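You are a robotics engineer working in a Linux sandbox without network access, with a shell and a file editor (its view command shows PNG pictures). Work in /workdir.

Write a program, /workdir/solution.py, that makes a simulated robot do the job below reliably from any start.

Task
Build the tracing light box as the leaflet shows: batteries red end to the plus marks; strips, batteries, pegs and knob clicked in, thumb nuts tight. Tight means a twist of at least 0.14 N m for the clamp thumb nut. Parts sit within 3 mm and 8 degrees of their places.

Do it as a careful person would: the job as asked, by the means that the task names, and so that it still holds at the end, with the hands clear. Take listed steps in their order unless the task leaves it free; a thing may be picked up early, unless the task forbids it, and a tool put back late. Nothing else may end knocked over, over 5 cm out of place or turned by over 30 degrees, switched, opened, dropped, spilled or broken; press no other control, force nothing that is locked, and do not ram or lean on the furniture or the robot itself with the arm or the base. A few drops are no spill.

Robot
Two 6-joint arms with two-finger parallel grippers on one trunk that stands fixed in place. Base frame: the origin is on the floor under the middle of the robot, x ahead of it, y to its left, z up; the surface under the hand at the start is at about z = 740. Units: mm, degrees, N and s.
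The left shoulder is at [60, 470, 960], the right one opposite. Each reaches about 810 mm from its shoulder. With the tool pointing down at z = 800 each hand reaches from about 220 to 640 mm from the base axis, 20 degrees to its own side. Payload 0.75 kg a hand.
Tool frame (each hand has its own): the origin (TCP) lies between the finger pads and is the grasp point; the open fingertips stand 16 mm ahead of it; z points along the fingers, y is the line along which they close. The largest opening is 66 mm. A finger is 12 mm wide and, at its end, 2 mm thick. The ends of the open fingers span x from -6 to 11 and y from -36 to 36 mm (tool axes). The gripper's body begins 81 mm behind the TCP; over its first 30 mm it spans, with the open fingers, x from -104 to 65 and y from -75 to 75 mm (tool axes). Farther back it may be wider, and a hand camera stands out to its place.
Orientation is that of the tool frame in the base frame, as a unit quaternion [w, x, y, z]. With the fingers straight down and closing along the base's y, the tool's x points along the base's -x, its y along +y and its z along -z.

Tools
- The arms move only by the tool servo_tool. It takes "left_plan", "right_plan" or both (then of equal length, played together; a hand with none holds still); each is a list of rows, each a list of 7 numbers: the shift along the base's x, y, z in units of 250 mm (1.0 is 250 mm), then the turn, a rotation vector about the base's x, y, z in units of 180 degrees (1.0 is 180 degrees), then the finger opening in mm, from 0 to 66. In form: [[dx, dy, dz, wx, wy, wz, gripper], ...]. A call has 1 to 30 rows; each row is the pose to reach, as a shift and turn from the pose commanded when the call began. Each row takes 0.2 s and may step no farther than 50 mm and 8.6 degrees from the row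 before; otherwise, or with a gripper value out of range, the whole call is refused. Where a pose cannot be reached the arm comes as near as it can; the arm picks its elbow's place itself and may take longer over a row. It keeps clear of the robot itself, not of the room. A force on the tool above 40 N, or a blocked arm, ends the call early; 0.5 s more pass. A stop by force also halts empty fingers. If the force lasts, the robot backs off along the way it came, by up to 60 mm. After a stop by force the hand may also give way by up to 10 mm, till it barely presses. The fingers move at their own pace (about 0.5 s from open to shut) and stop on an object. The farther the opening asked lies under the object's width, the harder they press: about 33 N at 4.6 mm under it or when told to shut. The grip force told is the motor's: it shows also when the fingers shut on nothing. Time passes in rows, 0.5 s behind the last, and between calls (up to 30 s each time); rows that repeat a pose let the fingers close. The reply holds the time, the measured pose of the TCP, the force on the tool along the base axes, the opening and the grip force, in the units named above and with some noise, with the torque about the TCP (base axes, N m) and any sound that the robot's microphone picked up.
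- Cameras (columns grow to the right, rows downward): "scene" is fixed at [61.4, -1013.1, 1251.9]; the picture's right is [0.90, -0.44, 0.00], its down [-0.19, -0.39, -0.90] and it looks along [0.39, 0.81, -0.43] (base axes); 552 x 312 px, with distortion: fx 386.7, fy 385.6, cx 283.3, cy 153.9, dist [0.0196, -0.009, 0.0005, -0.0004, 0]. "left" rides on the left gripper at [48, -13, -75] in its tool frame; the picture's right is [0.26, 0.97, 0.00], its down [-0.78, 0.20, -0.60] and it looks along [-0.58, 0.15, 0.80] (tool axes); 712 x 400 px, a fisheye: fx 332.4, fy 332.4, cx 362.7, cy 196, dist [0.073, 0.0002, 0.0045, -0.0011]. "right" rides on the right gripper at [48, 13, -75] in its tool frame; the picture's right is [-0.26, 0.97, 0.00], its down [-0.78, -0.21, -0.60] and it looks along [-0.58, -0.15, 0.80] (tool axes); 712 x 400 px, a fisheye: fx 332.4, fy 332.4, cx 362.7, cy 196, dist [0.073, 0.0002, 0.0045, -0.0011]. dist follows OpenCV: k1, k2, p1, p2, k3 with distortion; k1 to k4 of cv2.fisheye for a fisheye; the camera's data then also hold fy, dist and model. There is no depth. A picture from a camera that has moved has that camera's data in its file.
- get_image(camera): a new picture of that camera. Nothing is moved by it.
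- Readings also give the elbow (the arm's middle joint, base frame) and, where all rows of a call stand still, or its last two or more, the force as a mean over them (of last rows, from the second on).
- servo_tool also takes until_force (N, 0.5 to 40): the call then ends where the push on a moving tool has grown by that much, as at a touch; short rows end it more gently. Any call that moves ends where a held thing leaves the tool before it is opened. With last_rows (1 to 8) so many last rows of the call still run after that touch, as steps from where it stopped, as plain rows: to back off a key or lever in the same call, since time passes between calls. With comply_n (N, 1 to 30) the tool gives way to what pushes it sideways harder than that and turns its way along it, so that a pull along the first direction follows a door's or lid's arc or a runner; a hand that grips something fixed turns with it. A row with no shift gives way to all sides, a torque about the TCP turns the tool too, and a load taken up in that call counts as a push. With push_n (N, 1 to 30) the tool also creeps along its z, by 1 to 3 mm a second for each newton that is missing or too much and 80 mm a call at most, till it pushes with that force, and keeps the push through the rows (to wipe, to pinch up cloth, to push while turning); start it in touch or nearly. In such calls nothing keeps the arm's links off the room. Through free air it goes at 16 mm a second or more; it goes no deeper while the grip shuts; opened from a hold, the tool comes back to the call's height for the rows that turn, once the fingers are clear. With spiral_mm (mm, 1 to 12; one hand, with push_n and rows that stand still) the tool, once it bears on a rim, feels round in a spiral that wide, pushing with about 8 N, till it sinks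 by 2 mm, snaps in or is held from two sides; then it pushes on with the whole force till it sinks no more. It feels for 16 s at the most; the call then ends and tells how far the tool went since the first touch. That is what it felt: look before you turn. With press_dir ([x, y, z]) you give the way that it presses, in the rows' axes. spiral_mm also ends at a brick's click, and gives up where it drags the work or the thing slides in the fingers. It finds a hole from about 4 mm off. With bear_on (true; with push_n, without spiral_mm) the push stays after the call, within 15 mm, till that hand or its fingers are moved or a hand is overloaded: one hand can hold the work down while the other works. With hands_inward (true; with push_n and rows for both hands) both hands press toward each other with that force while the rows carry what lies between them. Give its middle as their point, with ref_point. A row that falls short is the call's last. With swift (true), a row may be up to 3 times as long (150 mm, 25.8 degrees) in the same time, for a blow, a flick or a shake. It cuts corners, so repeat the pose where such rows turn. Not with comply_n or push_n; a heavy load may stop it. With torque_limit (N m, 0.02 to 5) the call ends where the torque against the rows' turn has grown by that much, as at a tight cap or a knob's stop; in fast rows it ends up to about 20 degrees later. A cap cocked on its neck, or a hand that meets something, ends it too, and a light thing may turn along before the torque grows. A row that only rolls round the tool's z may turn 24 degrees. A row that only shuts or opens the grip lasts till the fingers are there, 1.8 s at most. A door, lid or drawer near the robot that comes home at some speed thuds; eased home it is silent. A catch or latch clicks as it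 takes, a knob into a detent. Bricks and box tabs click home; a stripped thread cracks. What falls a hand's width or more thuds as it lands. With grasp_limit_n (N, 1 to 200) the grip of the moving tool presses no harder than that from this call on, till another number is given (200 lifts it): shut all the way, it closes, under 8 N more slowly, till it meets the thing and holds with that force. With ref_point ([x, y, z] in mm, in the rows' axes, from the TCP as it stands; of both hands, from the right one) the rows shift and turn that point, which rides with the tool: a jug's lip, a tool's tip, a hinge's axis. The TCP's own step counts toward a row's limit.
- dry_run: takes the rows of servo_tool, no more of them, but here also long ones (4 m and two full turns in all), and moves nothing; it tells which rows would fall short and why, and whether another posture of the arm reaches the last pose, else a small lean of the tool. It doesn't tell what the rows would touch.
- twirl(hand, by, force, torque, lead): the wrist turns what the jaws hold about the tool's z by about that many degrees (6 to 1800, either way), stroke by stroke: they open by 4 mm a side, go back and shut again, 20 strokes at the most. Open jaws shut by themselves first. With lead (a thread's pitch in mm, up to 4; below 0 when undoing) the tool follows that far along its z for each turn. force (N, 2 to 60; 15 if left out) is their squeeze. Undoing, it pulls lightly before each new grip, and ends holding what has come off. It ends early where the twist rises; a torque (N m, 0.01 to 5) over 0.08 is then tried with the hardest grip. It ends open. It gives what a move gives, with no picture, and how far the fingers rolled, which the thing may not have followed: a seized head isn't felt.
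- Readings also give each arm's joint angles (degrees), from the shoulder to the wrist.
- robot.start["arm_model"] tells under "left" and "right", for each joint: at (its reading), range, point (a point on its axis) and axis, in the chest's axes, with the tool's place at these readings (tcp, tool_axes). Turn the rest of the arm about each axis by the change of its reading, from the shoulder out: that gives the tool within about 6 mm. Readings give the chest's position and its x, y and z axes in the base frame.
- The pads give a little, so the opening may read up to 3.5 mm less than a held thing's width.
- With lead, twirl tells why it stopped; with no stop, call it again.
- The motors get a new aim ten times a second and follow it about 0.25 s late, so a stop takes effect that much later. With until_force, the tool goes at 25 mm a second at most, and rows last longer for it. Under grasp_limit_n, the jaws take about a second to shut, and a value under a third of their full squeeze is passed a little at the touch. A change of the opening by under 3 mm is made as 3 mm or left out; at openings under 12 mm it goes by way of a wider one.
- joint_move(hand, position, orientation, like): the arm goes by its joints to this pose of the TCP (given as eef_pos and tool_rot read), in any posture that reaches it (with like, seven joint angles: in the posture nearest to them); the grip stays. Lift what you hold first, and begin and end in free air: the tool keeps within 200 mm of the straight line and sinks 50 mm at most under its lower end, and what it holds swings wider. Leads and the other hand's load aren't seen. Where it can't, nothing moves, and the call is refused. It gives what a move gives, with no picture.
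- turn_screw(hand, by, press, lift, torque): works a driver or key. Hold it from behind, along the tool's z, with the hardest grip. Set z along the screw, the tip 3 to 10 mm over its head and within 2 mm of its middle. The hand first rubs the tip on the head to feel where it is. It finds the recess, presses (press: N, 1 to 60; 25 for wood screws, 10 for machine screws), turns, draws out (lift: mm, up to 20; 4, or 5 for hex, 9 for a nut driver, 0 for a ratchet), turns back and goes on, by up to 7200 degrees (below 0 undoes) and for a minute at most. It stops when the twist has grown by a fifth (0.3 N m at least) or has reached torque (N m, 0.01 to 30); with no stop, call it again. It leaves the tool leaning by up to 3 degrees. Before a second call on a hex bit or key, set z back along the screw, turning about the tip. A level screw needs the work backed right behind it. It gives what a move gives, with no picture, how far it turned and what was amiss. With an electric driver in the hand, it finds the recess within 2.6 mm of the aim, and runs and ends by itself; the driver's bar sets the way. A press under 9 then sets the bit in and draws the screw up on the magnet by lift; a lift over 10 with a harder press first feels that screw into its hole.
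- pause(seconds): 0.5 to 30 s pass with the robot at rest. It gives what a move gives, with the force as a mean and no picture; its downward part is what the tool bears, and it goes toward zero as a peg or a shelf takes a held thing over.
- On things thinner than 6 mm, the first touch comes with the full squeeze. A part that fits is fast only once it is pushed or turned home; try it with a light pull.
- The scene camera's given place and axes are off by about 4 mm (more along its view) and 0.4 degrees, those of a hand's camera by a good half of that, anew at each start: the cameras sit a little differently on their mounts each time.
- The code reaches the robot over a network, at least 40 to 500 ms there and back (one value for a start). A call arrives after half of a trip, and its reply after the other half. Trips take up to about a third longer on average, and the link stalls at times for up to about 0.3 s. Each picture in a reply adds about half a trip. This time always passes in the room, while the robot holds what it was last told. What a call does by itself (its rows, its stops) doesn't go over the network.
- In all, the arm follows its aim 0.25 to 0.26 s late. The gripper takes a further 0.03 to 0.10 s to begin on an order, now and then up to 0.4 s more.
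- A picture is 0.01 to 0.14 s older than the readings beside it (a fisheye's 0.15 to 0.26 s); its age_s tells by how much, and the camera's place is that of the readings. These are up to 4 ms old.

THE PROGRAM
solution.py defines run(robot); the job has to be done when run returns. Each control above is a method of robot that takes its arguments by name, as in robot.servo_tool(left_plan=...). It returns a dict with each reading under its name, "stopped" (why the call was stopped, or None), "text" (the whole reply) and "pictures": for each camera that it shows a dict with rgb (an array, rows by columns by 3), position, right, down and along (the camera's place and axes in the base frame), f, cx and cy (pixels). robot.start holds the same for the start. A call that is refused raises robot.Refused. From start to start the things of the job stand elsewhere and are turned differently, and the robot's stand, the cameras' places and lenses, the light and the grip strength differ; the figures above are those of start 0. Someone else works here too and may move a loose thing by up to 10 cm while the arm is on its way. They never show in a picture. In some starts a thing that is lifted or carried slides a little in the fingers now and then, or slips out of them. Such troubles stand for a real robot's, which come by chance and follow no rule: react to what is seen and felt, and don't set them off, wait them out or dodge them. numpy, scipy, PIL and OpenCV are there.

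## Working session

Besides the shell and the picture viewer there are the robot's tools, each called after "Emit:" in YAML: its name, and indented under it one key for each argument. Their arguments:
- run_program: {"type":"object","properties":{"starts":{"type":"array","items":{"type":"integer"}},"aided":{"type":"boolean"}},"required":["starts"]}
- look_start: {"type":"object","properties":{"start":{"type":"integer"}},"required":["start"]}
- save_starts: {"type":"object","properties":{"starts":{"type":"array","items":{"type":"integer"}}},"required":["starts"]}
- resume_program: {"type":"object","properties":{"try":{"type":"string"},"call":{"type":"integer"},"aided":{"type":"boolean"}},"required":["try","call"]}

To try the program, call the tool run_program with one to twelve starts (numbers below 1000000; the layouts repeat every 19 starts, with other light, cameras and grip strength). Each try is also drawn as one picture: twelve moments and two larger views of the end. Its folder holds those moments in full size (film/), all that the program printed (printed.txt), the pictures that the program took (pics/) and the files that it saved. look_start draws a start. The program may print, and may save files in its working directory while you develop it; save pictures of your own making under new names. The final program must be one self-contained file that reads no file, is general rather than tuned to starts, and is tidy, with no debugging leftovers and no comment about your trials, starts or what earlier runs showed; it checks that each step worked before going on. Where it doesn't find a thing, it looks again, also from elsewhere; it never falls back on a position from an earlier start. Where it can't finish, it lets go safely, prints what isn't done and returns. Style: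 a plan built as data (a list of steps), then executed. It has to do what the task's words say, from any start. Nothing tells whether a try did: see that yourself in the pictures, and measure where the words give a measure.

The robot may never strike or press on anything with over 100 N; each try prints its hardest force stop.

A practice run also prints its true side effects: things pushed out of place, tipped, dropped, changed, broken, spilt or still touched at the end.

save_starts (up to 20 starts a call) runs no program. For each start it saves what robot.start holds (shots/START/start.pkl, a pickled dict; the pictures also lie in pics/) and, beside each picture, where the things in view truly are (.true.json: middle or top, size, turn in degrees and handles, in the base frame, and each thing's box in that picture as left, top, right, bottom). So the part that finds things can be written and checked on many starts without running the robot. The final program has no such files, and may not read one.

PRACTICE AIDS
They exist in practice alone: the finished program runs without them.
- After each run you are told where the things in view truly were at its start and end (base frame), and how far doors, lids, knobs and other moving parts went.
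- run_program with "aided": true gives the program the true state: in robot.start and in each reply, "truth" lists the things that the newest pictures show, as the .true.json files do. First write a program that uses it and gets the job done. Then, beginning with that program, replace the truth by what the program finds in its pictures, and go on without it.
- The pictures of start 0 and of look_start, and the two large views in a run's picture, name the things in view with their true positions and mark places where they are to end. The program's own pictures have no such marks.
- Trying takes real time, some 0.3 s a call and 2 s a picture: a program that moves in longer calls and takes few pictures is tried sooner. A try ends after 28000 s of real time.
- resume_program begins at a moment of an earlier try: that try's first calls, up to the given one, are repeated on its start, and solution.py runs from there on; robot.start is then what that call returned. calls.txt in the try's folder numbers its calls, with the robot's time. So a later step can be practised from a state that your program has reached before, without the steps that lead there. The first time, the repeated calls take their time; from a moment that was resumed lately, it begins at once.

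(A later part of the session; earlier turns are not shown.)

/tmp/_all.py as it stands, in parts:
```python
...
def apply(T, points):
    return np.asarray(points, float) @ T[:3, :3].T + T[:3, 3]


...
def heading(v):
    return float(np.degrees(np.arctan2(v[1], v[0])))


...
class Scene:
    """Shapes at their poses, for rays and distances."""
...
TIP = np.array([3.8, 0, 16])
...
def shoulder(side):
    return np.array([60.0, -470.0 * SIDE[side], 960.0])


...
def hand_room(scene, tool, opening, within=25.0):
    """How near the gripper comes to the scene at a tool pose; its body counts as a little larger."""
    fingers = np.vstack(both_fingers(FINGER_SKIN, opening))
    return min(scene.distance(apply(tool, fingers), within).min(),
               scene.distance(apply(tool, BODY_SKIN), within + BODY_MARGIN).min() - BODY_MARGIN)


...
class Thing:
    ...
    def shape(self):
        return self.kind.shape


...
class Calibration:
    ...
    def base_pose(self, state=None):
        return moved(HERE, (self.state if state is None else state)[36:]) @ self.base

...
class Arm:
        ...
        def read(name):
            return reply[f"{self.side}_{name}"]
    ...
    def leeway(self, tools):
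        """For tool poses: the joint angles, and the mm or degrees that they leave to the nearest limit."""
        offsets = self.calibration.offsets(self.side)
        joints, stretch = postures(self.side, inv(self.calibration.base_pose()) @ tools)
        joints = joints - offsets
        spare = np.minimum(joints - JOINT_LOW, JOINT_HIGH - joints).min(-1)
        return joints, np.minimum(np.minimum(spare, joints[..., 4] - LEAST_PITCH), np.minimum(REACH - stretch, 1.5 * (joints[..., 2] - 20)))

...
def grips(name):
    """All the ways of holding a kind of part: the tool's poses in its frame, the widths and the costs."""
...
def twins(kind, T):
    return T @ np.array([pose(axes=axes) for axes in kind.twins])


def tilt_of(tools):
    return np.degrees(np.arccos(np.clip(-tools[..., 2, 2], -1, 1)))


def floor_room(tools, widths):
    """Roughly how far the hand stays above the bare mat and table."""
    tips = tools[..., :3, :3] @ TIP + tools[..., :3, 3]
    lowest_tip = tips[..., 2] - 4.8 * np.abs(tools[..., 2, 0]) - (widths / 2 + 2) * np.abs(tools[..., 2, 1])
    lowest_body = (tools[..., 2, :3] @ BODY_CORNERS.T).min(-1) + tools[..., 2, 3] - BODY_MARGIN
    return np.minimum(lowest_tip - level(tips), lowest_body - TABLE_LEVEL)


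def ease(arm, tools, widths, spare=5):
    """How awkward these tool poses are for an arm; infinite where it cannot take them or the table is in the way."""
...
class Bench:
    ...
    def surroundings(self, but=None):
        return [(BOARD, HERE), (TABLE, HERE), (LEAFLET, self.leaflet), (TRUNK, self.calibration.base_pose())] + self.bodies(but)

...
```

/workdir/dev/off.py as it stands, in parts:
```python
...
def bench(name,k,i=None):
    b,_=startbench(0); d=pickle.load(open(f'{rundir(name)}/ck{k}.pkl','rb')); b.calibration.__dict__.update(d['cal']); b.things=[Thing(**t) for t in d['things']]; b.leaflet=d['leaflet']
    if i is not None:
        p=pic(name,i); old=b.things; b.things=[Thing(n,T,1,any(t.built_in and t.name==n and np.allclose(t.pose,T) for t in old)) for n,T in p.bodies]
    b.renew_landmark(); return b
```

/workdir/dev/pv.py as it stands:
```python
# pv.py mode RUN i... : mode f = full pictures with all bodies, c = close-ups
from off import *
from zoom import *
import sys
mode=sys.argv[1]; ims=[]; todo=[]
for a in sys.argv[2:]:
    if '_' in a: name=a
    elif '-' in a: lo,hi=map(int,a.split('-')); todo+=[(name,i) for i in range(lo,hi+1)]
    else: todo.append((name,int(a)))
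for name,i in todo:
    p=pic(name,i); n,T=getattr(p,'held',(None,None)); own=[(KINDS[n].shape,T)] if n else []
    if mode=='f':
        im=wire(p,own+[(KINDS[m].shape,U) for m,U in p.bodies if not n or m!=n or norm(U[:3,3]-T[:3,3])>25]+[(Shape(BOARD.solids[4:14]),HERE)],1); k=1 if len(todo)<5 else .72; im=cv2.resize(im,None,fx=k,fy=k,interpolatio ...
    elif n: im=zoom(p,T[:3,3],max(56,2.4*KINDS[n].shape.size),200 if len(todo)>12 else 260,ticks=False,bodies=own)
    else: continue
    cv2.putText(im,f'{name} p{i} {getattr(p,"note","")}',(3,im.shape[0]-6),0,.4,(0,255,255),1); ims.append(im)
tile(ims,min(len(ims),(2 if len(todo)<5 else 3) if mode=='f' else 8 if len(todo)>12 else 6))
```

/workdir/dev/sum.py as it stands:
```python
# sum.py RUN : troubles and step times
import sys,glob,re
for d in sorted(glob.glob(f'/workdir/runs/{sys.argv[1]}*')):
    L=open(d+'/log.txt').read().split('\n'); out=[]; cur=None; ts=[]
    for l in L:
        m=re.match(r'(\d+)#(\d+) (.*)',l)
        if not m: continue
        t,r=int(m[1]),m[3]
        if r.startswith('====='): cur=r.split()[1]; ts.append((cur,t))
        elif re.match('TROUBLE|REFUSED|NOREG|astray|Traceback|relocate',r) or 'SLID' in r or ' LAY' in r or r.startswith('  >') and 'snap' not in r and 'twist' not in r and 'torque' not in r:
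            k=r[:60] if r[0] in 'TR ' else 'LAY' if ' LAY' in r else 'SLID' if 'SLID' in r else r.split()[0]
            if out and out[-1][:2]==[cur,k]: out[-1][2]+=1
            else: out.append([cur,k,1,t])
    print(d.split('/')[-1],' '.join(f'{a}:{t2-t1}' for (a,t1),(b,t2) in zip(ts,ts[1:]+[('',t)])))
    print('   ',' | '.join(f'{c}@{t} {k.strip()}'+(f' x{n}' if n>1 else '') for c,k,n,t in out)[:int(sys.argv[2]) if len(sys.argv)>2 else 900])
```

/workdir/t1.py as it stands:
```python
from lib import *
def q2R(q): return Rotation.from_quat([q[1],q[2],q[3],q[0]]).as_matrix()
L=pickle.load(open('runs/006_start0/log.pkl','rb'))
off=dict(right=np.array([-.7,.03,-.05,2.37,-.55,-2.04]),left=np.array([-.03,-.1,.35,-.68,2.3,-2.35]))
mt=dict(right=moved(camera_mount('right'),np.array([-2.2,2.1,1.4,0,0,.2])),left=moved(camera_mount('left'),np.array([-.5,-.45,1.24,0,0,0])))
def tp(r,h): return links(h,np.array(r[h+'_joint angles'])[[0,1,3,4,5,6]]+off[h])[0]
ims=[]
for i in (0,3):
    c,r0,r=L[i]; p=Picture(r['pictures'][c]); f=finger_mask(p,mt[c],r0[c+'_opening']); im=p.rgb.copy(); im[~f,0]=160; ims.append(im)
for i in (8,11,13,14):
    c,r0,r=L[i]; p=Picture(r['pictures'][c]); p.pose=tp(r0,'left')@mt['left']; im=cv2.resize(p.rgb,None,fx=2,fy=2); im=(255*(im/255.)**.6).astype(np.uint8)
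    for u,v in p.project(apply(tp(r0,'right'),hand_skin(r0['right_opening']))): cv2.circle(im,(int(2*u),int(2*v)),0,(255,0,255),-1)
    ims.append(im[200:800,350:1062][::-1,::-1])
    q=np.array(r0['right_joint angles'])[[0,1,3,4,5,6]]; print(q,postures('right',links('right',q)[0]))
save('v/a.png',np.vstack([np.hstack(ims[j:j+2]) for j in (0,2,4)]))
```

Emit:
run_program:
  starts: [64,67,71,72,73,75]

```text
start 64: the program ran to its end; ended at 2532 s after 1010 calls; force stops 0; side effects: none; picture: runs/030_start64/film.png
truly, at the start (base frame, mm): diffuser panel middle [508.0, 356.0, 765.0], turned 81.0 degrees; peg bar middle [385.0, 315.0, 761.0], turned -90.0 degrees; scale bar middle [325.0, 315.0, 761.0], turned -90.0 degrees; battery middle [312.0, -341.0, 752.0], turned -95.0 degrees; battery middle [504.0, -398.0, 747.0], turned 83.0 degrees; battery middle [366.0, -89.0, 756.0], turned -41.0 degrees; battery middle [351.0, -310.0, 756.0], turned -109.0 degrees; led strip middle [502.0, -201.0, 755.0], turned -180.0 degrees; led strip middle [308.0, -204.0, 755.0], turned 175.0 degrees; led strip middle [516.0, -349.0, 746.0], turned 92.0 degrees; led strip middle [606.0, -298.0, 755.0], turned 164.0 degrees; led strip middle [634.0, -174.0, 746.0], turned 177.0 degrees; clamp thumb nut middle [381.0, 150.0, 755.0], turned -102.0 degrees; clamp thumb nut middle [396.0, 107.0, 755.0], turned 28.0 degrees; clamp thumb nut middle [542.0, 221.0, 755.0], turned 159.0 degrees; clamp thumb nut middle [389.0, 21.0, 755.0], turned -139.0 degrees
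truly, at the end (base frame, mm): diffuser panel middle [509.0, 88.0, 787.0], turned 88.0 degrees; peg bar middle [579.0, 86.0, 786.0], turned -92.0 degrees; scale bar middle [441.0, 90.0, 786.0], turned -91.0 degrees; battery middle [480.0, -46.0, 770.0], turned -92.0 degrees; battery middle [540.0, -48.0, 770.0], turned -91.0 degrees; battery middle [570.0, -49.0, 770.0], turned -92.0 degrees; battery middle [510.0, -47.0, 770.0], turned -91.0 degrees; clamp thumb nut middle [439.0, 12.0, 796.0], turned -21.0 degrees; clamp thumb nut middle [443.0, 168.0, 796.0], turned 73.0 degrees; clamp thumb nut middle [581.0, 164.0, 796.0], turned -109.0 degrees; clamp thumb nut middle [577.0, 8.0, 796.0], turned -74.0 degrees; flat peg middle [580.0, 126.0, 793.0], turned 89.0 degrees; round peg middle [579.0, 86.0, 792.0], turned 39.0 degrees; flat peg middle [578.0, 46.0, 793.0], turned 88.0 degrees; dimmer knob middle [447.0, -45.0, 773.0], turned -3.0 degrees; yellow t-shirt middle [719.0, -483.0, 774.0], its own corners (two of the hem, then the upper outer ends) [[788.0, -483.0, 742.0], [731.0, -483.0, 741.0], [690.0, -389.0, 741.0], [778.0, -565.0, 745.0]], the middle of its top edge [628.0, -478.0, 741.0], 21% lying open
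done

start 67: the program ran to its end; ended at 2050 s after 779 calls; force stops 0; side effects: none; picture: runs/030_start67/film.png
truly, at the start (base frame, mm): diffuser panel middle [572.0, 273.0, 764.0], turned 91.0 degrees; peg bar middle [385.0, 215.0, 761.0], turned -90.0 degrees; scale bar middle [325.0, 215.0, 761.0], turned -90.0 degrees; battery middle [322.0, -252.0, 756.0], turned -171.0 degrees; battery middle [629.0, -227.0, 747.0], turned -75.0 degrees; battery middle [603.0, -452.0, 747.0], turned -34.0 degrees; battery middle [385.0, -479.0, 747.0], turned 75.0 degrees; led strip middle [362.0, -156.0, 755.0], turned 45.0 degrees; led strip middle [581.0, -312.0, 755.0], turned 68.0 degrees; led strip middle [451.0, -269.0, 755.0], turned 10.0 degrees; led strip middle [323.0, -299.0, 755.0], turned 101.0 degrees; led strip middle [400.0, -395.0, 755.0], turned 117.0 degrees; clamp thumb nut middle [464.0, 150.0, 755.0], turned -165.0 degrees; clamp thumb nut middle [357.0, 45.0, 755.0], turned 127.0 degrees; clamp thumb nut middle [377.0, -40.0, 755.0], turned -90.0 degrees; clamp thumb nut middle [377.0, -95.0, 755.0], turned -90.0 degrees
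truly, at the end (base frame, mm): diffuser panel middle [500.0, -16.0, 787.0], turned 88.0 degrees; peg bar middle [568.0, -17.0, 786.0], turned -92.0 degrees; scale bar middle [432.0, -15.0, 786.0], turned -91.0 degrees; battery middle [501.0, -151.0, 770.0], turned -91.0 degrees; battery middle [471.0, -150.0, 770.0], turned -92.0 degrees; battery middle [531.0, -152.0, 770.0], turned -91.0 degrees; battery middle [561.0, -153.0, 770.0], turned -92.0 degrees; clamp thumb nut middle [433.0, 64.0, 796.0], turned -27.0 degrees; clamp thumb nut middle [567.0, -96.0, 796.0], turned -161.0 degrees; clamp thumb nut middle [571.0, 60.0, 796.0], turned 13.0 degrees; clamp thumb nut middle [429.0, -92.0, 796.0], turned -23.0 degrees; flat peg middle [567.0, -57.0, 793.0], turned 88.0 degrees; round peg middle [568.0, -17.0, 792.0], turned -113.0 degrees; flat peg middle [570.0, 22.0, 793.0], turned 88.0 degrees; dimmer knob middle [438.0, -149.0, 773.0], turned 139.0 degrees
done

start 71: the program ran to its end; ended at 1348 s after 489 calls; force stops 0; side effects: none; picture: runs/030_start71/film.png
truly, at the start (base frame, mm): diffuser panel middle [565.0, 265.0, 765.0], turned -90.0 degrees; peg bar middle [435.0, 265.0, 761.0], turned -90.0 degrees; scale bar middle [375.0, 265.0, 761.0], turned -90.0 degrees; battery middle [497.0, -465.0, 747.0], turned -124.0 degrees; battery middle [420.0, -292.0, 756.0], turned 180.0 degrees; battery middle [355.0, -141.0, 756.0], turned -165.0 degrees; battery middle [708.0, -387.0, 747.0], turned -95.0 degrees; led strip middle [739.0, -244.0, 746.0], turned 7.0 degrees; led strip middle [552.0, -185.0, 755.0], turned 134.0 degrees; led strip middle [591.0, -424.0, 746.0], turned 108.0 degrees; led strip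 middle [597.0, -262.0, 755.0], turned -107.0 degrees; led strip middle [430.0, -211.0, 755.0], turned 158.0 degrees; clamp thumb nut middle [451.0, 148.0, 755.0], turned -93.0 degrees; clamp thumb nut middle [446.0, 52.0, 755.0], turned -173.0 degrees; clamp thumb nut middle [437.0, 12.0, 755.0], turned -116.0 degrees; clamp thumb nut middle [427.0, -45.0, 755.0], turned -90.0 degrees
truly, at the end (base frame, mm): diffuser panel middle [492.0, 243.0, 765.0], turned -94.0 degrees; peg bar middle [362.0, 253.0, 761.0], turned -94.0 degrees; battery middle [520.0, -119.0, 770.0], turned -94.0 degrees; battery middle [460.0, -115.0, 770.0], turned -94.0 degrees; battery middle [490.0, -117.0, 771.0], turned -94.0 degrees; battery middle [430.0, -113.0, 770.0], turned -94.0 degrees; led strip middle [739.0, -244.0, 746.0], turned 7.0 degrees; led strip middle [468.0, 78.0, 766.0], turned -94.0 degrees; led strip middle [462.0, -9.0, 766.0], turned 86.0 degrees; led strip middle [464.0, 20.0, 766.0], turned 87.0 degrees; led strip middle [466.0, 49.0, 766.0], turned -94.0 degrees; clamp thumb nut middle [369.0, 135.0, 755.0], turned -97.0 degrees; clamp thumb nut middle [357.0, 39.0, 755.0], turned -176.0 degrees; clamp thumb nut middle [345.0, 0.0, 755.0], turned -120.0 degrees; clamp thumb nut middle [332.0, -57.0, 755.0], turned -94.0 degrees; flat peg middle [302.0, 128.0, 753.0], turned -77.0 degrees
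FAILED 10 click in LED strip 5 the strip cannot be taken

start 72: the program ran to its end; ended at 1938 s after 803 calls; force stops 0; side effects: none; picture: runs/030_start72/film.png
truly, at the start (base frame, mm): diffuser panel middle [540.0, 334.0, 765.0], turned -96.0 degrees; peg bar middle [385.0, 315.0, 761.0], turned -90.0 degrees; scale bar middle [325.0, 315.0, 761.0], turned -90.0 degrees; battery middle [448.0, -258.0, 756.0], turned 69.0 degrees; battery middle [596.0, -373.0, 747.0], turned 91.0 degrees; battery middle [543.0, -388.0, 747.0], turned -25.0 degrees; battery middle [344.0, -313.0, 756.0], turned -64.0 degrees; led strip middle [512.0, -284.0, 755.0], turned 179.0 degrees; led strip middle [395.0, -198.0, 755.0], turned -86.0 degrees; led strip middle [530.0, -215.0, 755.0], turned -90.0 degrees; led strip middle [419.0, -344.0, 752.0], turned -41.0 degrees; led strip middle [600.0, -265.0, 755.0], turned 71.0 degrees; clamp thumb nut middle [427.0, 228.0, 755.0], turned 179.0 degrees; clamp thumb nut middle [377.0, 115.0, 755.0], turned -90.0 degrees; clamp thumb nut middle [390.0, 71.0, 755.0], turned -128.0 degrees; clamp thumb nut middle [291.0, -49.0, 755.0], turned -3.0 degrees
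truly, at the end (base frame, mm): diffuser panel middle [494.0, 89.0, 787.0], turned -88.0 degrees; peg bar middle [564.0, 92.0, 786.0], turned -88.0 degrees; scale bar middle [426.0, 87.0, 786.0], turned -88.0 degrees; battery middle [564.0, -43.0, 770.0], turned -88.0 degrees; battery middle [504.0, -45.0, 770.0], turned -88.0 degrees; battery middle [474.0, -47.0, 770.0], turned -88.0 degrees; battery middle [534.0, -44.0, 770.0], turned -87.0 degrees; clamp thumb nut middle [423.0, 165.0, 796.0], turned -107.0 degrees; clamp thumb nut middle [561.0, 170.0, 796.0], turned 27.0 degrees; clamp thumb nut middle [429.0, 9.0, 796.0], turned -66.0 degrees; clamp thumb nut middle [567.0, 14.0, 796.0], turned 159.0 degrees; flat peg middle [563.0, 132.0, 793.0], turned 93.0 degrees; round peg middle [564.0, 92.0, 793.0], turned 99.0 degrees; flat peg middle [565.0, 52.0, 793.0], turned 92.0 degrees; dimmer knob middle [441.0, -48.0, 773.0], turned 93.0 degrees; yellow t-shirt middle [719.0, -483.0, 774.0], its own corners (two of the hem, then the upper outer ends) [[788.0, -483.0, 742.0], [731.0, -483.0, 741.0], [691.0, -389.0, 741.0], [778.0, -565.0, 745.0]], the middle of its top edge [628.0, -477.0, 741.0], 21% lying open
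done

start 73: the program ran to its end; ended at 2559 s after 1044 calls; force stops 0; side effects: none; picture: runs/030_start73/film.png
truly, at the start (base frame, mm): diffuser panel middle [565.0, 265.0, 765.0], turned -90.0 degrees; peg bar middle [435.0, 265.0, 761.0], turned -90.0 degrees; scale bar middle [375.0, 265.0, 761.0], turned -90.0 degrees; battery middle [431.0, -459.0, 747.0], turned 80.0 degrees; battery middle [441.0, -146.0, 756.0], turned -55.0 degrees; battery middle [445.0, -355.0, 756.0], turned 24.0 degrees; battery middle [377.0, -244.0, 756.0], turned -168.0 degrees; led strip middle [630.0, -216.0, 755.0], turned -14.0 degrees; led strip middle [595.0, -388.0, 753.0], turned 138.0 degrees; led strip middle [540.0, -288.0, 755.0], turned 60.0 degrees; led strip middle [489.0, -197.0, 755.0], turned 176.0 degrees; led strip middle [680.0, -323.0, 752.0], turned -148.0 degrees; clamp thumb nut middle [403.0, 139.0, 755.0], turned -71.0 degrees; clamp thumb nut middle [343.0, 129.0, 755.0], turned 96.0 degrees; clamp thumb nut middle [413.0, 34.0, 755.0], turned 160.0 degrees; clamp thumb nut middle [343.0, -35.0, 755.0], turned 75.0 degrees
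truly, at the end (base frame, mm): diffuser panel middle [558.0, 29.0, 787.0], turned -93.0 degrees; peg bar middle [627.0, 26.0, 786.0], turned -93.0 degrees; scale bar middle [489.0, 33.0, 786.0], turned -93.0 degrees; battery middle [555.0, -106.0, 770.0], turned -94.0 degrees; battery middle [615.0, -109.0, 770.0], turned -94.0 degrees; battery middle [525.0, -104.0, 771.0], turned -93.0 degrees; battery middle [585.0, -107.0, 770.0], turned -94.0 degrees; clamp thumb nut middle [631.0, 104.0, 796.0], turned 2.0 degrees; clamp thumb nut middle [493.0, 111.0, 796.0], turned -153.0 degrees; clamp thumb nut middle [623.0, -52.0, 796.0], turned -119.0 degrees; clamp thumb nut middle [485.0, -45.0, 796.0], turned 169.0 degrees; flat peg middle [625.0, -14.0, 793.0], turned 87.0 degrees; round peg middle [627.0, 26.0, 793.0], turned 157.0 degrees; flat peg middle [629.0, 66.0, 793.0], turned 87.0 degrees; dimmer knob middle [492.0, -102.0, 773.0], turned -76.0 degrees
done

start 75: the program ran to its end; ended at 2424 s after 872 calls; force stops 0; side effects: none; picture: runs/030_start75/film.png
truly, at the start (base frame, mm): diffuser panel middle [524.0, 280.0, 764.0], turned 161.0 degrees; peg bar middle [385.0, 215.0, 761.0], turned -90.0 degrees; scale bar middle [325.0, 215.0, 761.0], turned -90.0 degrees; battery middle [437.0, -272.0, 756.0], turned 39.0 degrees; battery middle [698.0, -366.0, 747.0], turned 52.0 degrees; battery middle [349.0, -224.0, 756.0], turned 128.0 degrees; battery middle [386.0, -157.0, 756.0], turned 96.0 degrees; led strip middle [530.0, -235.0, 755.0], turned -90.0 degrees; led strip middle [602.0, -284.0, 755.0], turned -92.0 degrees; led strip middle [530.0, -315.0, 755.0], turned -90.0 degrees; led strip middle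 [448.0, -389.0, 755.0], turned 167.0 degrees; led strip middle [542.0, -433.0, 753.0], turned 50.0 degrees; clamp thumb nut middle [390.0, 32.0, 755.0], turned 54.0 degrees; clamp thumb nut middle [600.0, 128.0, 755.0], turned 83.0 degrees; clamp thumb nut middle [320.0, 84.0, 755.0], turned 94.0 degrees; clamp thumb nut middle [377.0, -95.0, 755.0], turned -90.0 degrees
truly, at the end (base frame, mm): diffuser panel middle [502.0, -15.0, 787.0], turned 88.0 degrees; peg bar middle [571.0, -18.0, 786.0], turned -92.0 degrees; scale bar middle [433.0, -13.0, 786.0], turned -92.0 degrees; battery middle [531.0, -151.0, 770.0], turned -92.0 degrees; battery middle [471.0, -149.0, 770.0], turned -93.0 degrees; battery middle [501.0, -150.0, 770.0], turned -92.0 degrees; battery middle [561.0, -152.0, 770.0], turned -92.0 degrees; clamp thumb nut middle [568.0, -96.0, 796.0], turned 163.0 degrees; clamp thumb nut middle [574.0, 60.0, 796.0], turned 161.0 degrees; clamp thumb nut middle [436.0, 65.0, 796.0], turned -162.0 degrees; clamp thumb nut middle [430.0, -90.0, 796.0], turned -15.0 degrees; flat peg middle [573.0, 22.0, 792.0], turned 88.0 degrees; round peg middle [571.0, -18.0, 793.0], turned -105.0 degrees; dimmer knob middle [438.0, -148.0, 773.0], turned -109.0 degrees
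done
```

```bash
cd /workdir && python dev/sum.py 030 1200; ./lg 030_71 10 10
```

```text
030_start64 0:49 1:165 2:50 3:60 4:47 5:56 6:80 7:83 8:103 9:89 10:144 11:35 12:66 13:38 14:239 15:183 16:184 17:187 18:184 19:243 20:144 21:56 22:42 23:0
    1@163 NOREG x2 | 6@427 LAY | 7@507 LAY x2 | 8@590 LAY | 8@650 SLID | 9@693 LAY | 10@782 LAY | 11@932 NOREG | 18@1858 LAY | 18@1875 TROUBLE the fingers missed the round peg | 18@1882 LAY | 18@1904 relocate | 18@1904 LAY | 18@1925 relocate | 18@1925 LAY | 19@2042 LAY | 19@2114 SLID | 19@2114 astray | 19@2116 TROUBLE the flat peg has slid too far in the fingers | 19@2145 LAY | 20@2285 LAY | 20@2382 SLID | 20@2382 astray
030_start67 0:46 1:99 2:59 3:49 4:48 5:40 6:58 7:46 8:60 9:96 10:48 11:40 12:38 13:59 14:191 15:223 16:196 17:191 18:64 19:72 20:133 21:144 22:43 23:0
    9@505 LAY | 10@629 SLID | 11@658 NOREG | 20@1723 LAY x2 | 21@1856 LAY x2
030_start71 0:53 1:76 2:65 3:54 4:65 5:60 6:99 7:100 8:53 9:101 10:621
    5@320 NOREG | 6@373 LAY | 6@444 SLID | 7@472 LAY x2 | 7@544 SLID | 8@583 NOREG | 9@625 LAY | 10@726 TROUBLE the strip cannot be taken | 10@738 NOREG | 10@738 TROUBLE the strip cannot be taken | 10@742 NOREG | 10@742 TROUBLE the strip cannot be taken | 10@745 NOREG x3 | 10@815 LAY | 10@829 relocate x4 | 10@868 TROUBLE the strip is not where it was | 10@888 NOREG x2 | 10@948 LAY | 10@962 relocate x4 | 10@1000 TROUBLE the strip is not where it was | 10@1018 NOREG x2 | 10@1144 LAY | 10@1157 NOREG | 10@1157 relocate x2 | 10@1184 NOREG | 10@1184 relocate x2 | 10@1199 TROUBLE the strip is not where it was | 10@1217 NOREG x2 | 10@1347 TROUBLE the strip cannot be taken
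030_start72 0:44 1:95 2:57 3:58 4:55 5:46 6:84 7:80 8:85 9:82 10:111 11:35 12:37 13:32 14:205 15:178 16:180 17:175 18:96 19:57 20:59 21:43 22:39 23:0
    0@10 NOREG | 2@147 relocate | 6@355 LAY | 7@439 LAY | 8@519 LAY | 9@604 LAY | 10@686 LAY | 11@803 NOREG | 18@1639 LAY
030_start73 0:46 1:173 2:53 3:47 4:63 5:48 6:85 7:87 8:50 9:75 10:77 11:40 12:37 13:53 14:204 15:187 16:184 17:187 18:92 19:106 20:392 21:219 22:47 23:0
    1@174 NOREG x2 | 2@229 relocate | 6@430 LAY | 7@515 LAY | 8@611 NOREG | 9@652 LAY | 10@727 LAY | 11@814 NOREG | 12@872 SLID | 19@1788 LAY | 20@1899 NOREG x2 | 20@1990 TROUBLE no flat peg can be found | 20@2001 NOREG x2 | 20@2091 TROUBLE no flat peg can be found | 20@2102 NOREG x2 | 20@2147 LAY x2 | 21@2286 LAY | 21@2290 NOREG x2 | 21@2317 LAY x2 | 21@2344 NOREG x2 | 21@2372 LAY | 21@2383 NOREG x2 | 21@2411 LAY
030_start75 0:50 1:106 2:60 3:67 4:55 5:73 6:46 7:54 8:47 9:136 10:73 11:45 12:39 13:49 14:204 15:227 16:207 17:204 18:106 19:128 20:341 21:62 22:39 23:0
    9@558 LAY x2 | 10@694 LAY | 10@750 SLID | 15@1306 > stopped in row 5 (left hand): the held thing left the to | 18@1742 LAY | 19@1862 LAY | 20@1976 LAY | 20@2006 SLID x2 | 20@2063 astray | 20@2104 SLID | 20@2104 astray x2 | 20@2158 TROUBLE the flat peg does not sit in its place | 20@2164 relocate x2 | 20@2170 LAY
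726#285 ===== 10 click in LED strip 5
726#285 move strip [288.7 -248. -1.6] t3 w1.17 None
726#285 TROUBLE the strip cannot be taken
738#288 NOREG p57 0.00 n0
738#288 refit strip [290.3 -246.6 -2.1] t2 w1.44 p57 m0.00
738#288 move strip [290.3 -246.6 -2.1] t2 w1.44 None
738#288 TROUBLE the strip cannot be taken
742#290 NOREG p58 0.00 n0
742#290 refit strip [290.6 -246.6 -2. ] t2 w1.43 p58 m0.00
742#290 move strip [290.6 -246.6 -2. ] t2 w1.43 None
742#290 TROUBLE the strip cannot be taken
745#292 NOREG p59 0.00 n0
745#292 refit strip [290.4 -246.4 -2.1] t2 w1.44 p59 m0.00
755#295 NOREG p60 0.00 n0
808#318 NOREG p71 0.00 n0
815#322 stock missing [] weak ['strip [-110.5 -457.2 -3.2] t90 w0.75']
815#322 move strip [-110.5 -457.2 -3.2] t90 w0.75 right c10.4 tilt5/52 w13 j26/20 tip[0.1 1. 0. ] LAY[40. -337.] t0 lean38 on2
829#324 refit strip [-110.5 -457.2 -3.2] t90 w0.14 AMB p74 m0.69
829#324 relocate strip [-110.5 -457.2 -3.2] t90 w0.14 AMB p74 m0.69 False
837#326 refit strip [-110.5 -457.2 -3.2] t90 w0.15 AMB p75 m0.56
837#326 relocate strip [-110.5 -457.2 -3.2] t90 w0.15 AMB p75 m0.56 False
852#329 refit strip [-110.5 -457.2 -3.2] t90 w0.24 AMB p76 m0.81
852#329 relocate strip [-110.5 -457.2 -3.2] t90 w0.24 AMB p76 m0.81 False
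868#332 refit strip [-110.5 -457.2 -3.2] t90 w0.17 AMB p77 m0.64
868#332 relocate strip [-110.5 -457.2 -3.2] t90 w0.17 AMB p77 m0.64 False
868#332 TROUBLE the strip is not where it was
888#336 NOREG p78 0.00 n0
940#359 NOREG p89 0.00 n0
948#363 stock missing [] weak ['strip [-111.2 -457.1 -3.2] t90 w0.67']
948#363 move strip [-111.2 -457.1 -3.2] t90 w0.67 right c10.4 tilt5/52 w13 j26/20 tip[0.1 1. 0. ] LAY[40. -337.] t0 lean38 on2
962#365 refit strip [-111.2 -457.1 -3.2] t90 w0.07 AMB p92 m0.69
962#365 relocate strip [-111.2 -457.1 -3.2] t90 w0.07 AMB p92 m0.69 False
969#367 refit strip [-111.2 -457.1 -3.2] t90 w0.16 AMB p93 m0.57
969#367 relocate strip [-111.2 -457.1 -3.2] t90 w0.16 AMB p93 m0.57 False
984#370 refit strip [-111.2 -457.1 -3.2] t90 w0.24 AMB p94 m0.81
984#370 relocate strip [-111.2 -457.1 -3.2] t90 w0.24 AMB p94 m0.81 False
1000#373 refit strip [-111.2 -457.1 -3.2] t90 w0.18 AMB p95 m0.64
1000#373 relocate strip [-111.2 -457.1 -3.2] t90 w0.18 AMB p95 m0.64 False
1000#373 TROUBLE the strip is not where it was
1018#377 NOREG p96 0.00 n0
1071#400 NOREG p107 0.00 n0
1078#404 stock missing [{'strip': 1}] weak []
1144#426 stock missing [] weak []
1144#426 move strip [-153.1 -619. -3.1] t90 w1.09 right c10.7 tilt5/52 w13 j26/20 tip[-0.1 1. 0. ] LAY[24. -273.] t0 lean38 on2
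1157#428 NOREG p120 0.00 n0
1157#428 refit strip [-153.1 -619. -3.1] t90 w-0.28 AMB p120 m0.00
1157#428 relocate strip [-153.1 -619. -3.1] t90 w-0.28 AMB p120 m0.00 False
1170#430 refit strip [-153.1 -619. -3.1] t90 w-0.27 AMB p121 m0.50
1170#430 relocate strip [-153.1 -619. -3.1] t90 w-0.27 AMB p121 m0.50 False
1184#433 NOREG p122 0.00 n0
1184#433 refit strip [-153.1 -619. -3.1] t90 w-0.39 AMB p122 m0.00
1184#433 relocate strip [-153.1 -619. -3.1] t90 w-0.39 AMB p122 m0.00 False
1199#436 refit strip [-153.1 -619. -3.1] t90 w-0.39 AMB p123 m0.40
1199#436 relocate strip [-153.1 -619. -3.1] t90 w-0.39 AMB p123 m0.40 False
1199#436 TROUBLE the strip is not where it was
1217#440 NOREG p124 0.00 n0
1271#463 NOREG p135 0.00 n0
1278#467 stock missing [{'strip': 1}] weak []
1347#489 stock missing [] weak []
1347#489 move strip [289.4 -247.1 -2.3] t3 w1.08 None
1347#489 TROUBLE the strip cannot be taken
```

```bash
cd /workdir && ./py dev/pv.py f 030_71 57 59; cat /tmp/t4.py; cat /tmp/t1.py; cat dev/off.py; ./lg 030_71 0 1
```

```text
from off import *
import resource
np.set_printoptions(precision=1,suppress=True,linewidth=200)
def show(t,m): return None if m is None else f'{m.arm.side} c{m.cost:.1f} tilt{tilt_of(m.start@m.grip):.0f}/{tilt_of(m.end@m.grip):.0f} w{m.width} j{m.jaws[0]:.0f}/{m.jaws[1]:.0f} tip{apply(m.grip,TIP)}'+('' if m.lying is None else f' LAY{m.lying[:2,3]} t{angle(m.lying[:3,2],Z):.0f} lean{askew(t.kind,m.end):.0f} on{m.onward:.1f}')
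def chain(run,step,i=None,which=0):
    b=bench(run,step,i); st=PLAN[step]
    t=[t for t in b.things if t.name==st.part and not t.built_in][which]
    print(run,step,t.name,t.pose[:3,3],'t%.0f'%angle(t.pose[:3,2],Z))
    for n in range(5):
        t0=time.time(); m=next_move(b.arms.values(),t,st.place,b.surroundings(t),n<2); print('   ',show(t,m),'%.1fs'%(time.time()-t0),resource.getrusage(0).ru_maxrss//1000)
        if m is None or m.lying is None: break
        t.pose=m.lying; t.laid.append(m.lying)
if __name__=='__main__':
    chain('023_45',10); chain('023_45',10,183); chain('023_27',10); chain('023_25',18); chain('023_20',19); chain('023_20',20); chain('023_45',6)
from off import *
np.set_printoptions(precision=1,suppress=True,linewidth=200)
def lie(t): return f'{t.name} {t.pose[:3,3]} t{angle(t.pose[:3,2],Z):.0f} w{t.worth:.2f} {"AMB"*t.ambiguous}'
def tryit(run,step,ids,reloc=False):
    ps=[pic(run,i) for i in ids]; b=bench(run,step,ids[-1]); n,T=ps[-1].held
    t=min((t for t in b.things if t.name==n),key=lambda t:norm((t.pose-T)[:3,3])); t.pose=T; t0=time.time()
    ok=b.refit(t,ps); print(run,ids,ok,lie(t),'%.1fs'%(time.time()-t0))
    if reloc or not ok: print('   reloc',b.relocate(t,ps,130),lie(t),'%.1fs'%(time.time()-t0))
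from lib import *
from types import SimpleNamespace as NS
import glob,os
def trace(*a): pass
import lib; lib.trace=trace
def startbench(s):
    r=pickle.load(open(f'/workdir/shots/{s}/start.pkl','rb')); b=Builder(NS(start=r,get_image=lambda camera:r)); b.park=lambda *a:None; return b,b.find_board()
def rundir(name): return glob.glob(f'/workdir/runs/{name.replace("_","*_start")}')[0]
def pic(name,i):
    D=rundir(name); d=pickle.load(open(f'{D}/pk/{i}.pkl','rb')); d['free']=cv2.imdecode(d['free'],0)>0
    d['rgb']=np.ascontiguousarray(cv2.imread(sorted((f for f in glob.glob(D+'/pics/*.png') if '/000_' not in f),key=lambda f:int(f.split('/')[-1].split('_')[0]))[i])[...,::-1]); return revive(d)
def bench(name,k,i=None):
    b,_=startbench(0); d=pickle.load(open(f'{rundir(name)}/ck{k}.pkl','rb')); b.calibration.__dict__.update(d['cal']); b.things=[Thing(**t) for t in d['things']]; b.leaflet=d['leaflet']
    if i is not None:
        p=pic(name,i); old=b.things; b.things=[Thing(n,T,1,any(t.built_in and t.name==n and np.allclose(t.pose,T) for t in old)) for n,T in p.bodies]
    b.renew_landmark(); return b
0#0 ===== 0 find the box and the parts
53#26 stock missing [] weak []
53#26 ===== 1 draw the board within easy reach
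81#31 slide 14 [90.4 -2.8 -0.2] F22 19.9
83#32 slide 14 [83. -6.3 -0.2] F19 19.9
85#33 slide 14 [78. -10.1 -0.4] F20 20.1
87#34 slide 13 [69.6 -11.8 -0.2] F18 19.9
89#35 slide 15 [66.6 -13.5 -0.1] F20 20.1
90#36 slide 13 [57.4 -13.6 -0.1] F16 19.9
92#37 slide 16 [56.8 -13.8 -0.1] F20 19.9
94#38 slide 18 [54.1 -14.9 0. ] F22 19.9
96#39 slide 16 [43.6 -14.9 -0. ] F14 19.9
98#40 slide 18 [42.9 -15.3 0.3] F20 19.8
100#41 slide 16 [33. -14.1 0.3] F14 19.8
101#42 slide 19 [33. -14.2 0.3] F21 19.8
103#43 slide 22 [32.2 -14.2 0.2] F19 19.8
105#44 slide 24 [31. -14.3 0.1] F20 19.8
107#45 slide 20 [16.2 -10.7 0.4] F16 19.9
109#46 slide 23 [16.1 -10.7 0.4] F20 19.8
111#47 slide 19 [3.1 -8.2 0.7] F14 19.9
129#57 board [470.4 16.2 748.7] -4.044110540958411
129#57 stock missing [] weak []
```

View /workdir/v/a.png

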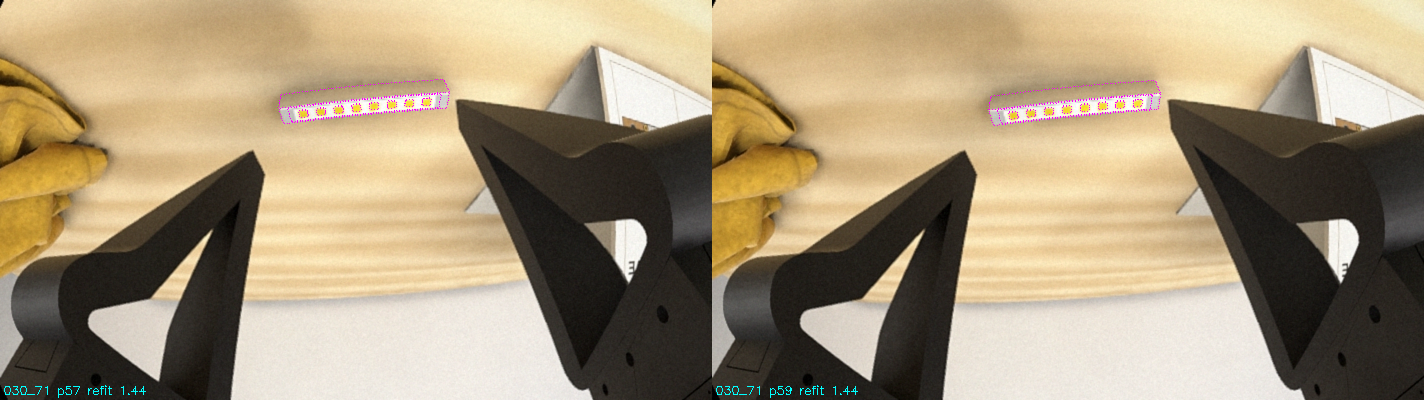

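View /workdir/runs/030_start71/film.png

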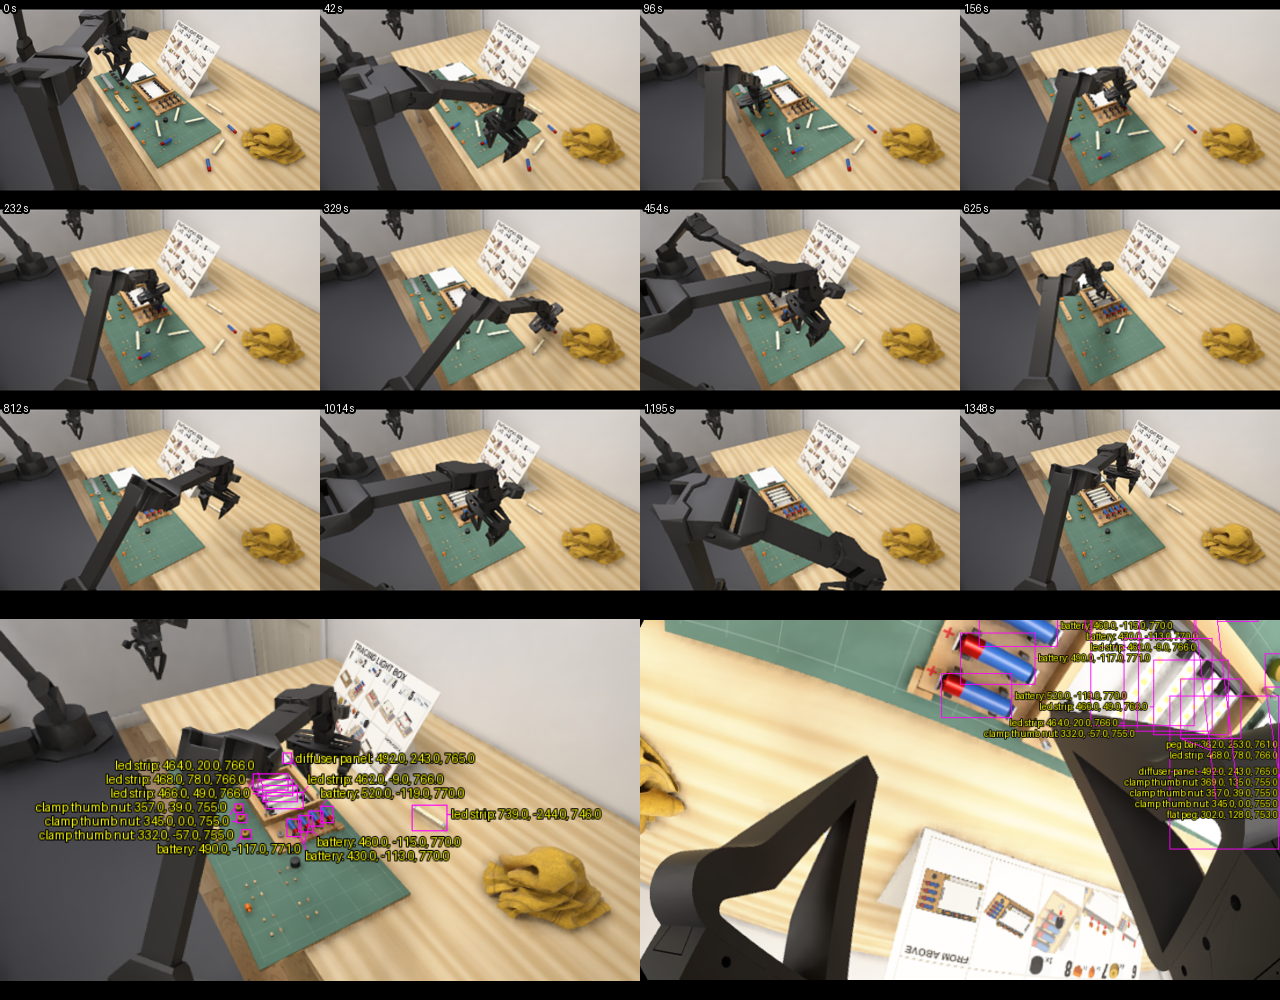

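```bash
cd /workdir && cat > /tmp/t21.py <<'E'
exec(open('/tmp/t4.py').read().split('if __name__')[0])
b=bench('030_71',10); t=[t for t in b.things if t.name=='strip' and not t.built_in][0]
print(t.pose, 'leaflet', b.leaflet[:3,3], heading(b.leaflet[:,0]))
arm=b.arms['right']; print('shoulder',apply(b.calibration.base_pose(),shoulder('right')))
others=b.surroundings(t)
tools,w,c=grips('strip')
T=twins(t.kind,t.pose)[:,None]@tools
j,lee=arm.leeway(T); ok=(lee>5)&(T[...,2,2]<-0.3)
print(ok.sum(), np.unique(np.round(tilt_of(T[ok]))))
e=ease(arm,T,np.broadcast_to(w,T.shape[:2])); print(np.isfinite(e).sum())
for m,g in zip(*np.nonzero(ok)):
    if g%7 in (0,3): print(m,g,'tilt%.0f'%tilt_of(T[m,g]),'lee%.0f'%lee[m,g],j[m,g],'floor%.1f'%floor_room(T[m,g],w[g]),apply(tools[g],TIP),'room%.1f'%hand_room(Scene(others),T[m,g],w[g]+7),'%.1f'%e[m,g],'own%.1f'%c[g])
E
./py /tmp/t21.py | head -80
```

```text
[[  -0.2   -1.    -0.1  288.7]
 [   1.    -0.2   -0.  -248. ]
 [   0.    -0.1    1.    -1.6]
 [   0.     0.     0.     1. ]] leaflet [250.6  96.6  -8.2] -4.580251618705539
shoulder [-371.7 -514.6  212.2]
0 []
0
```

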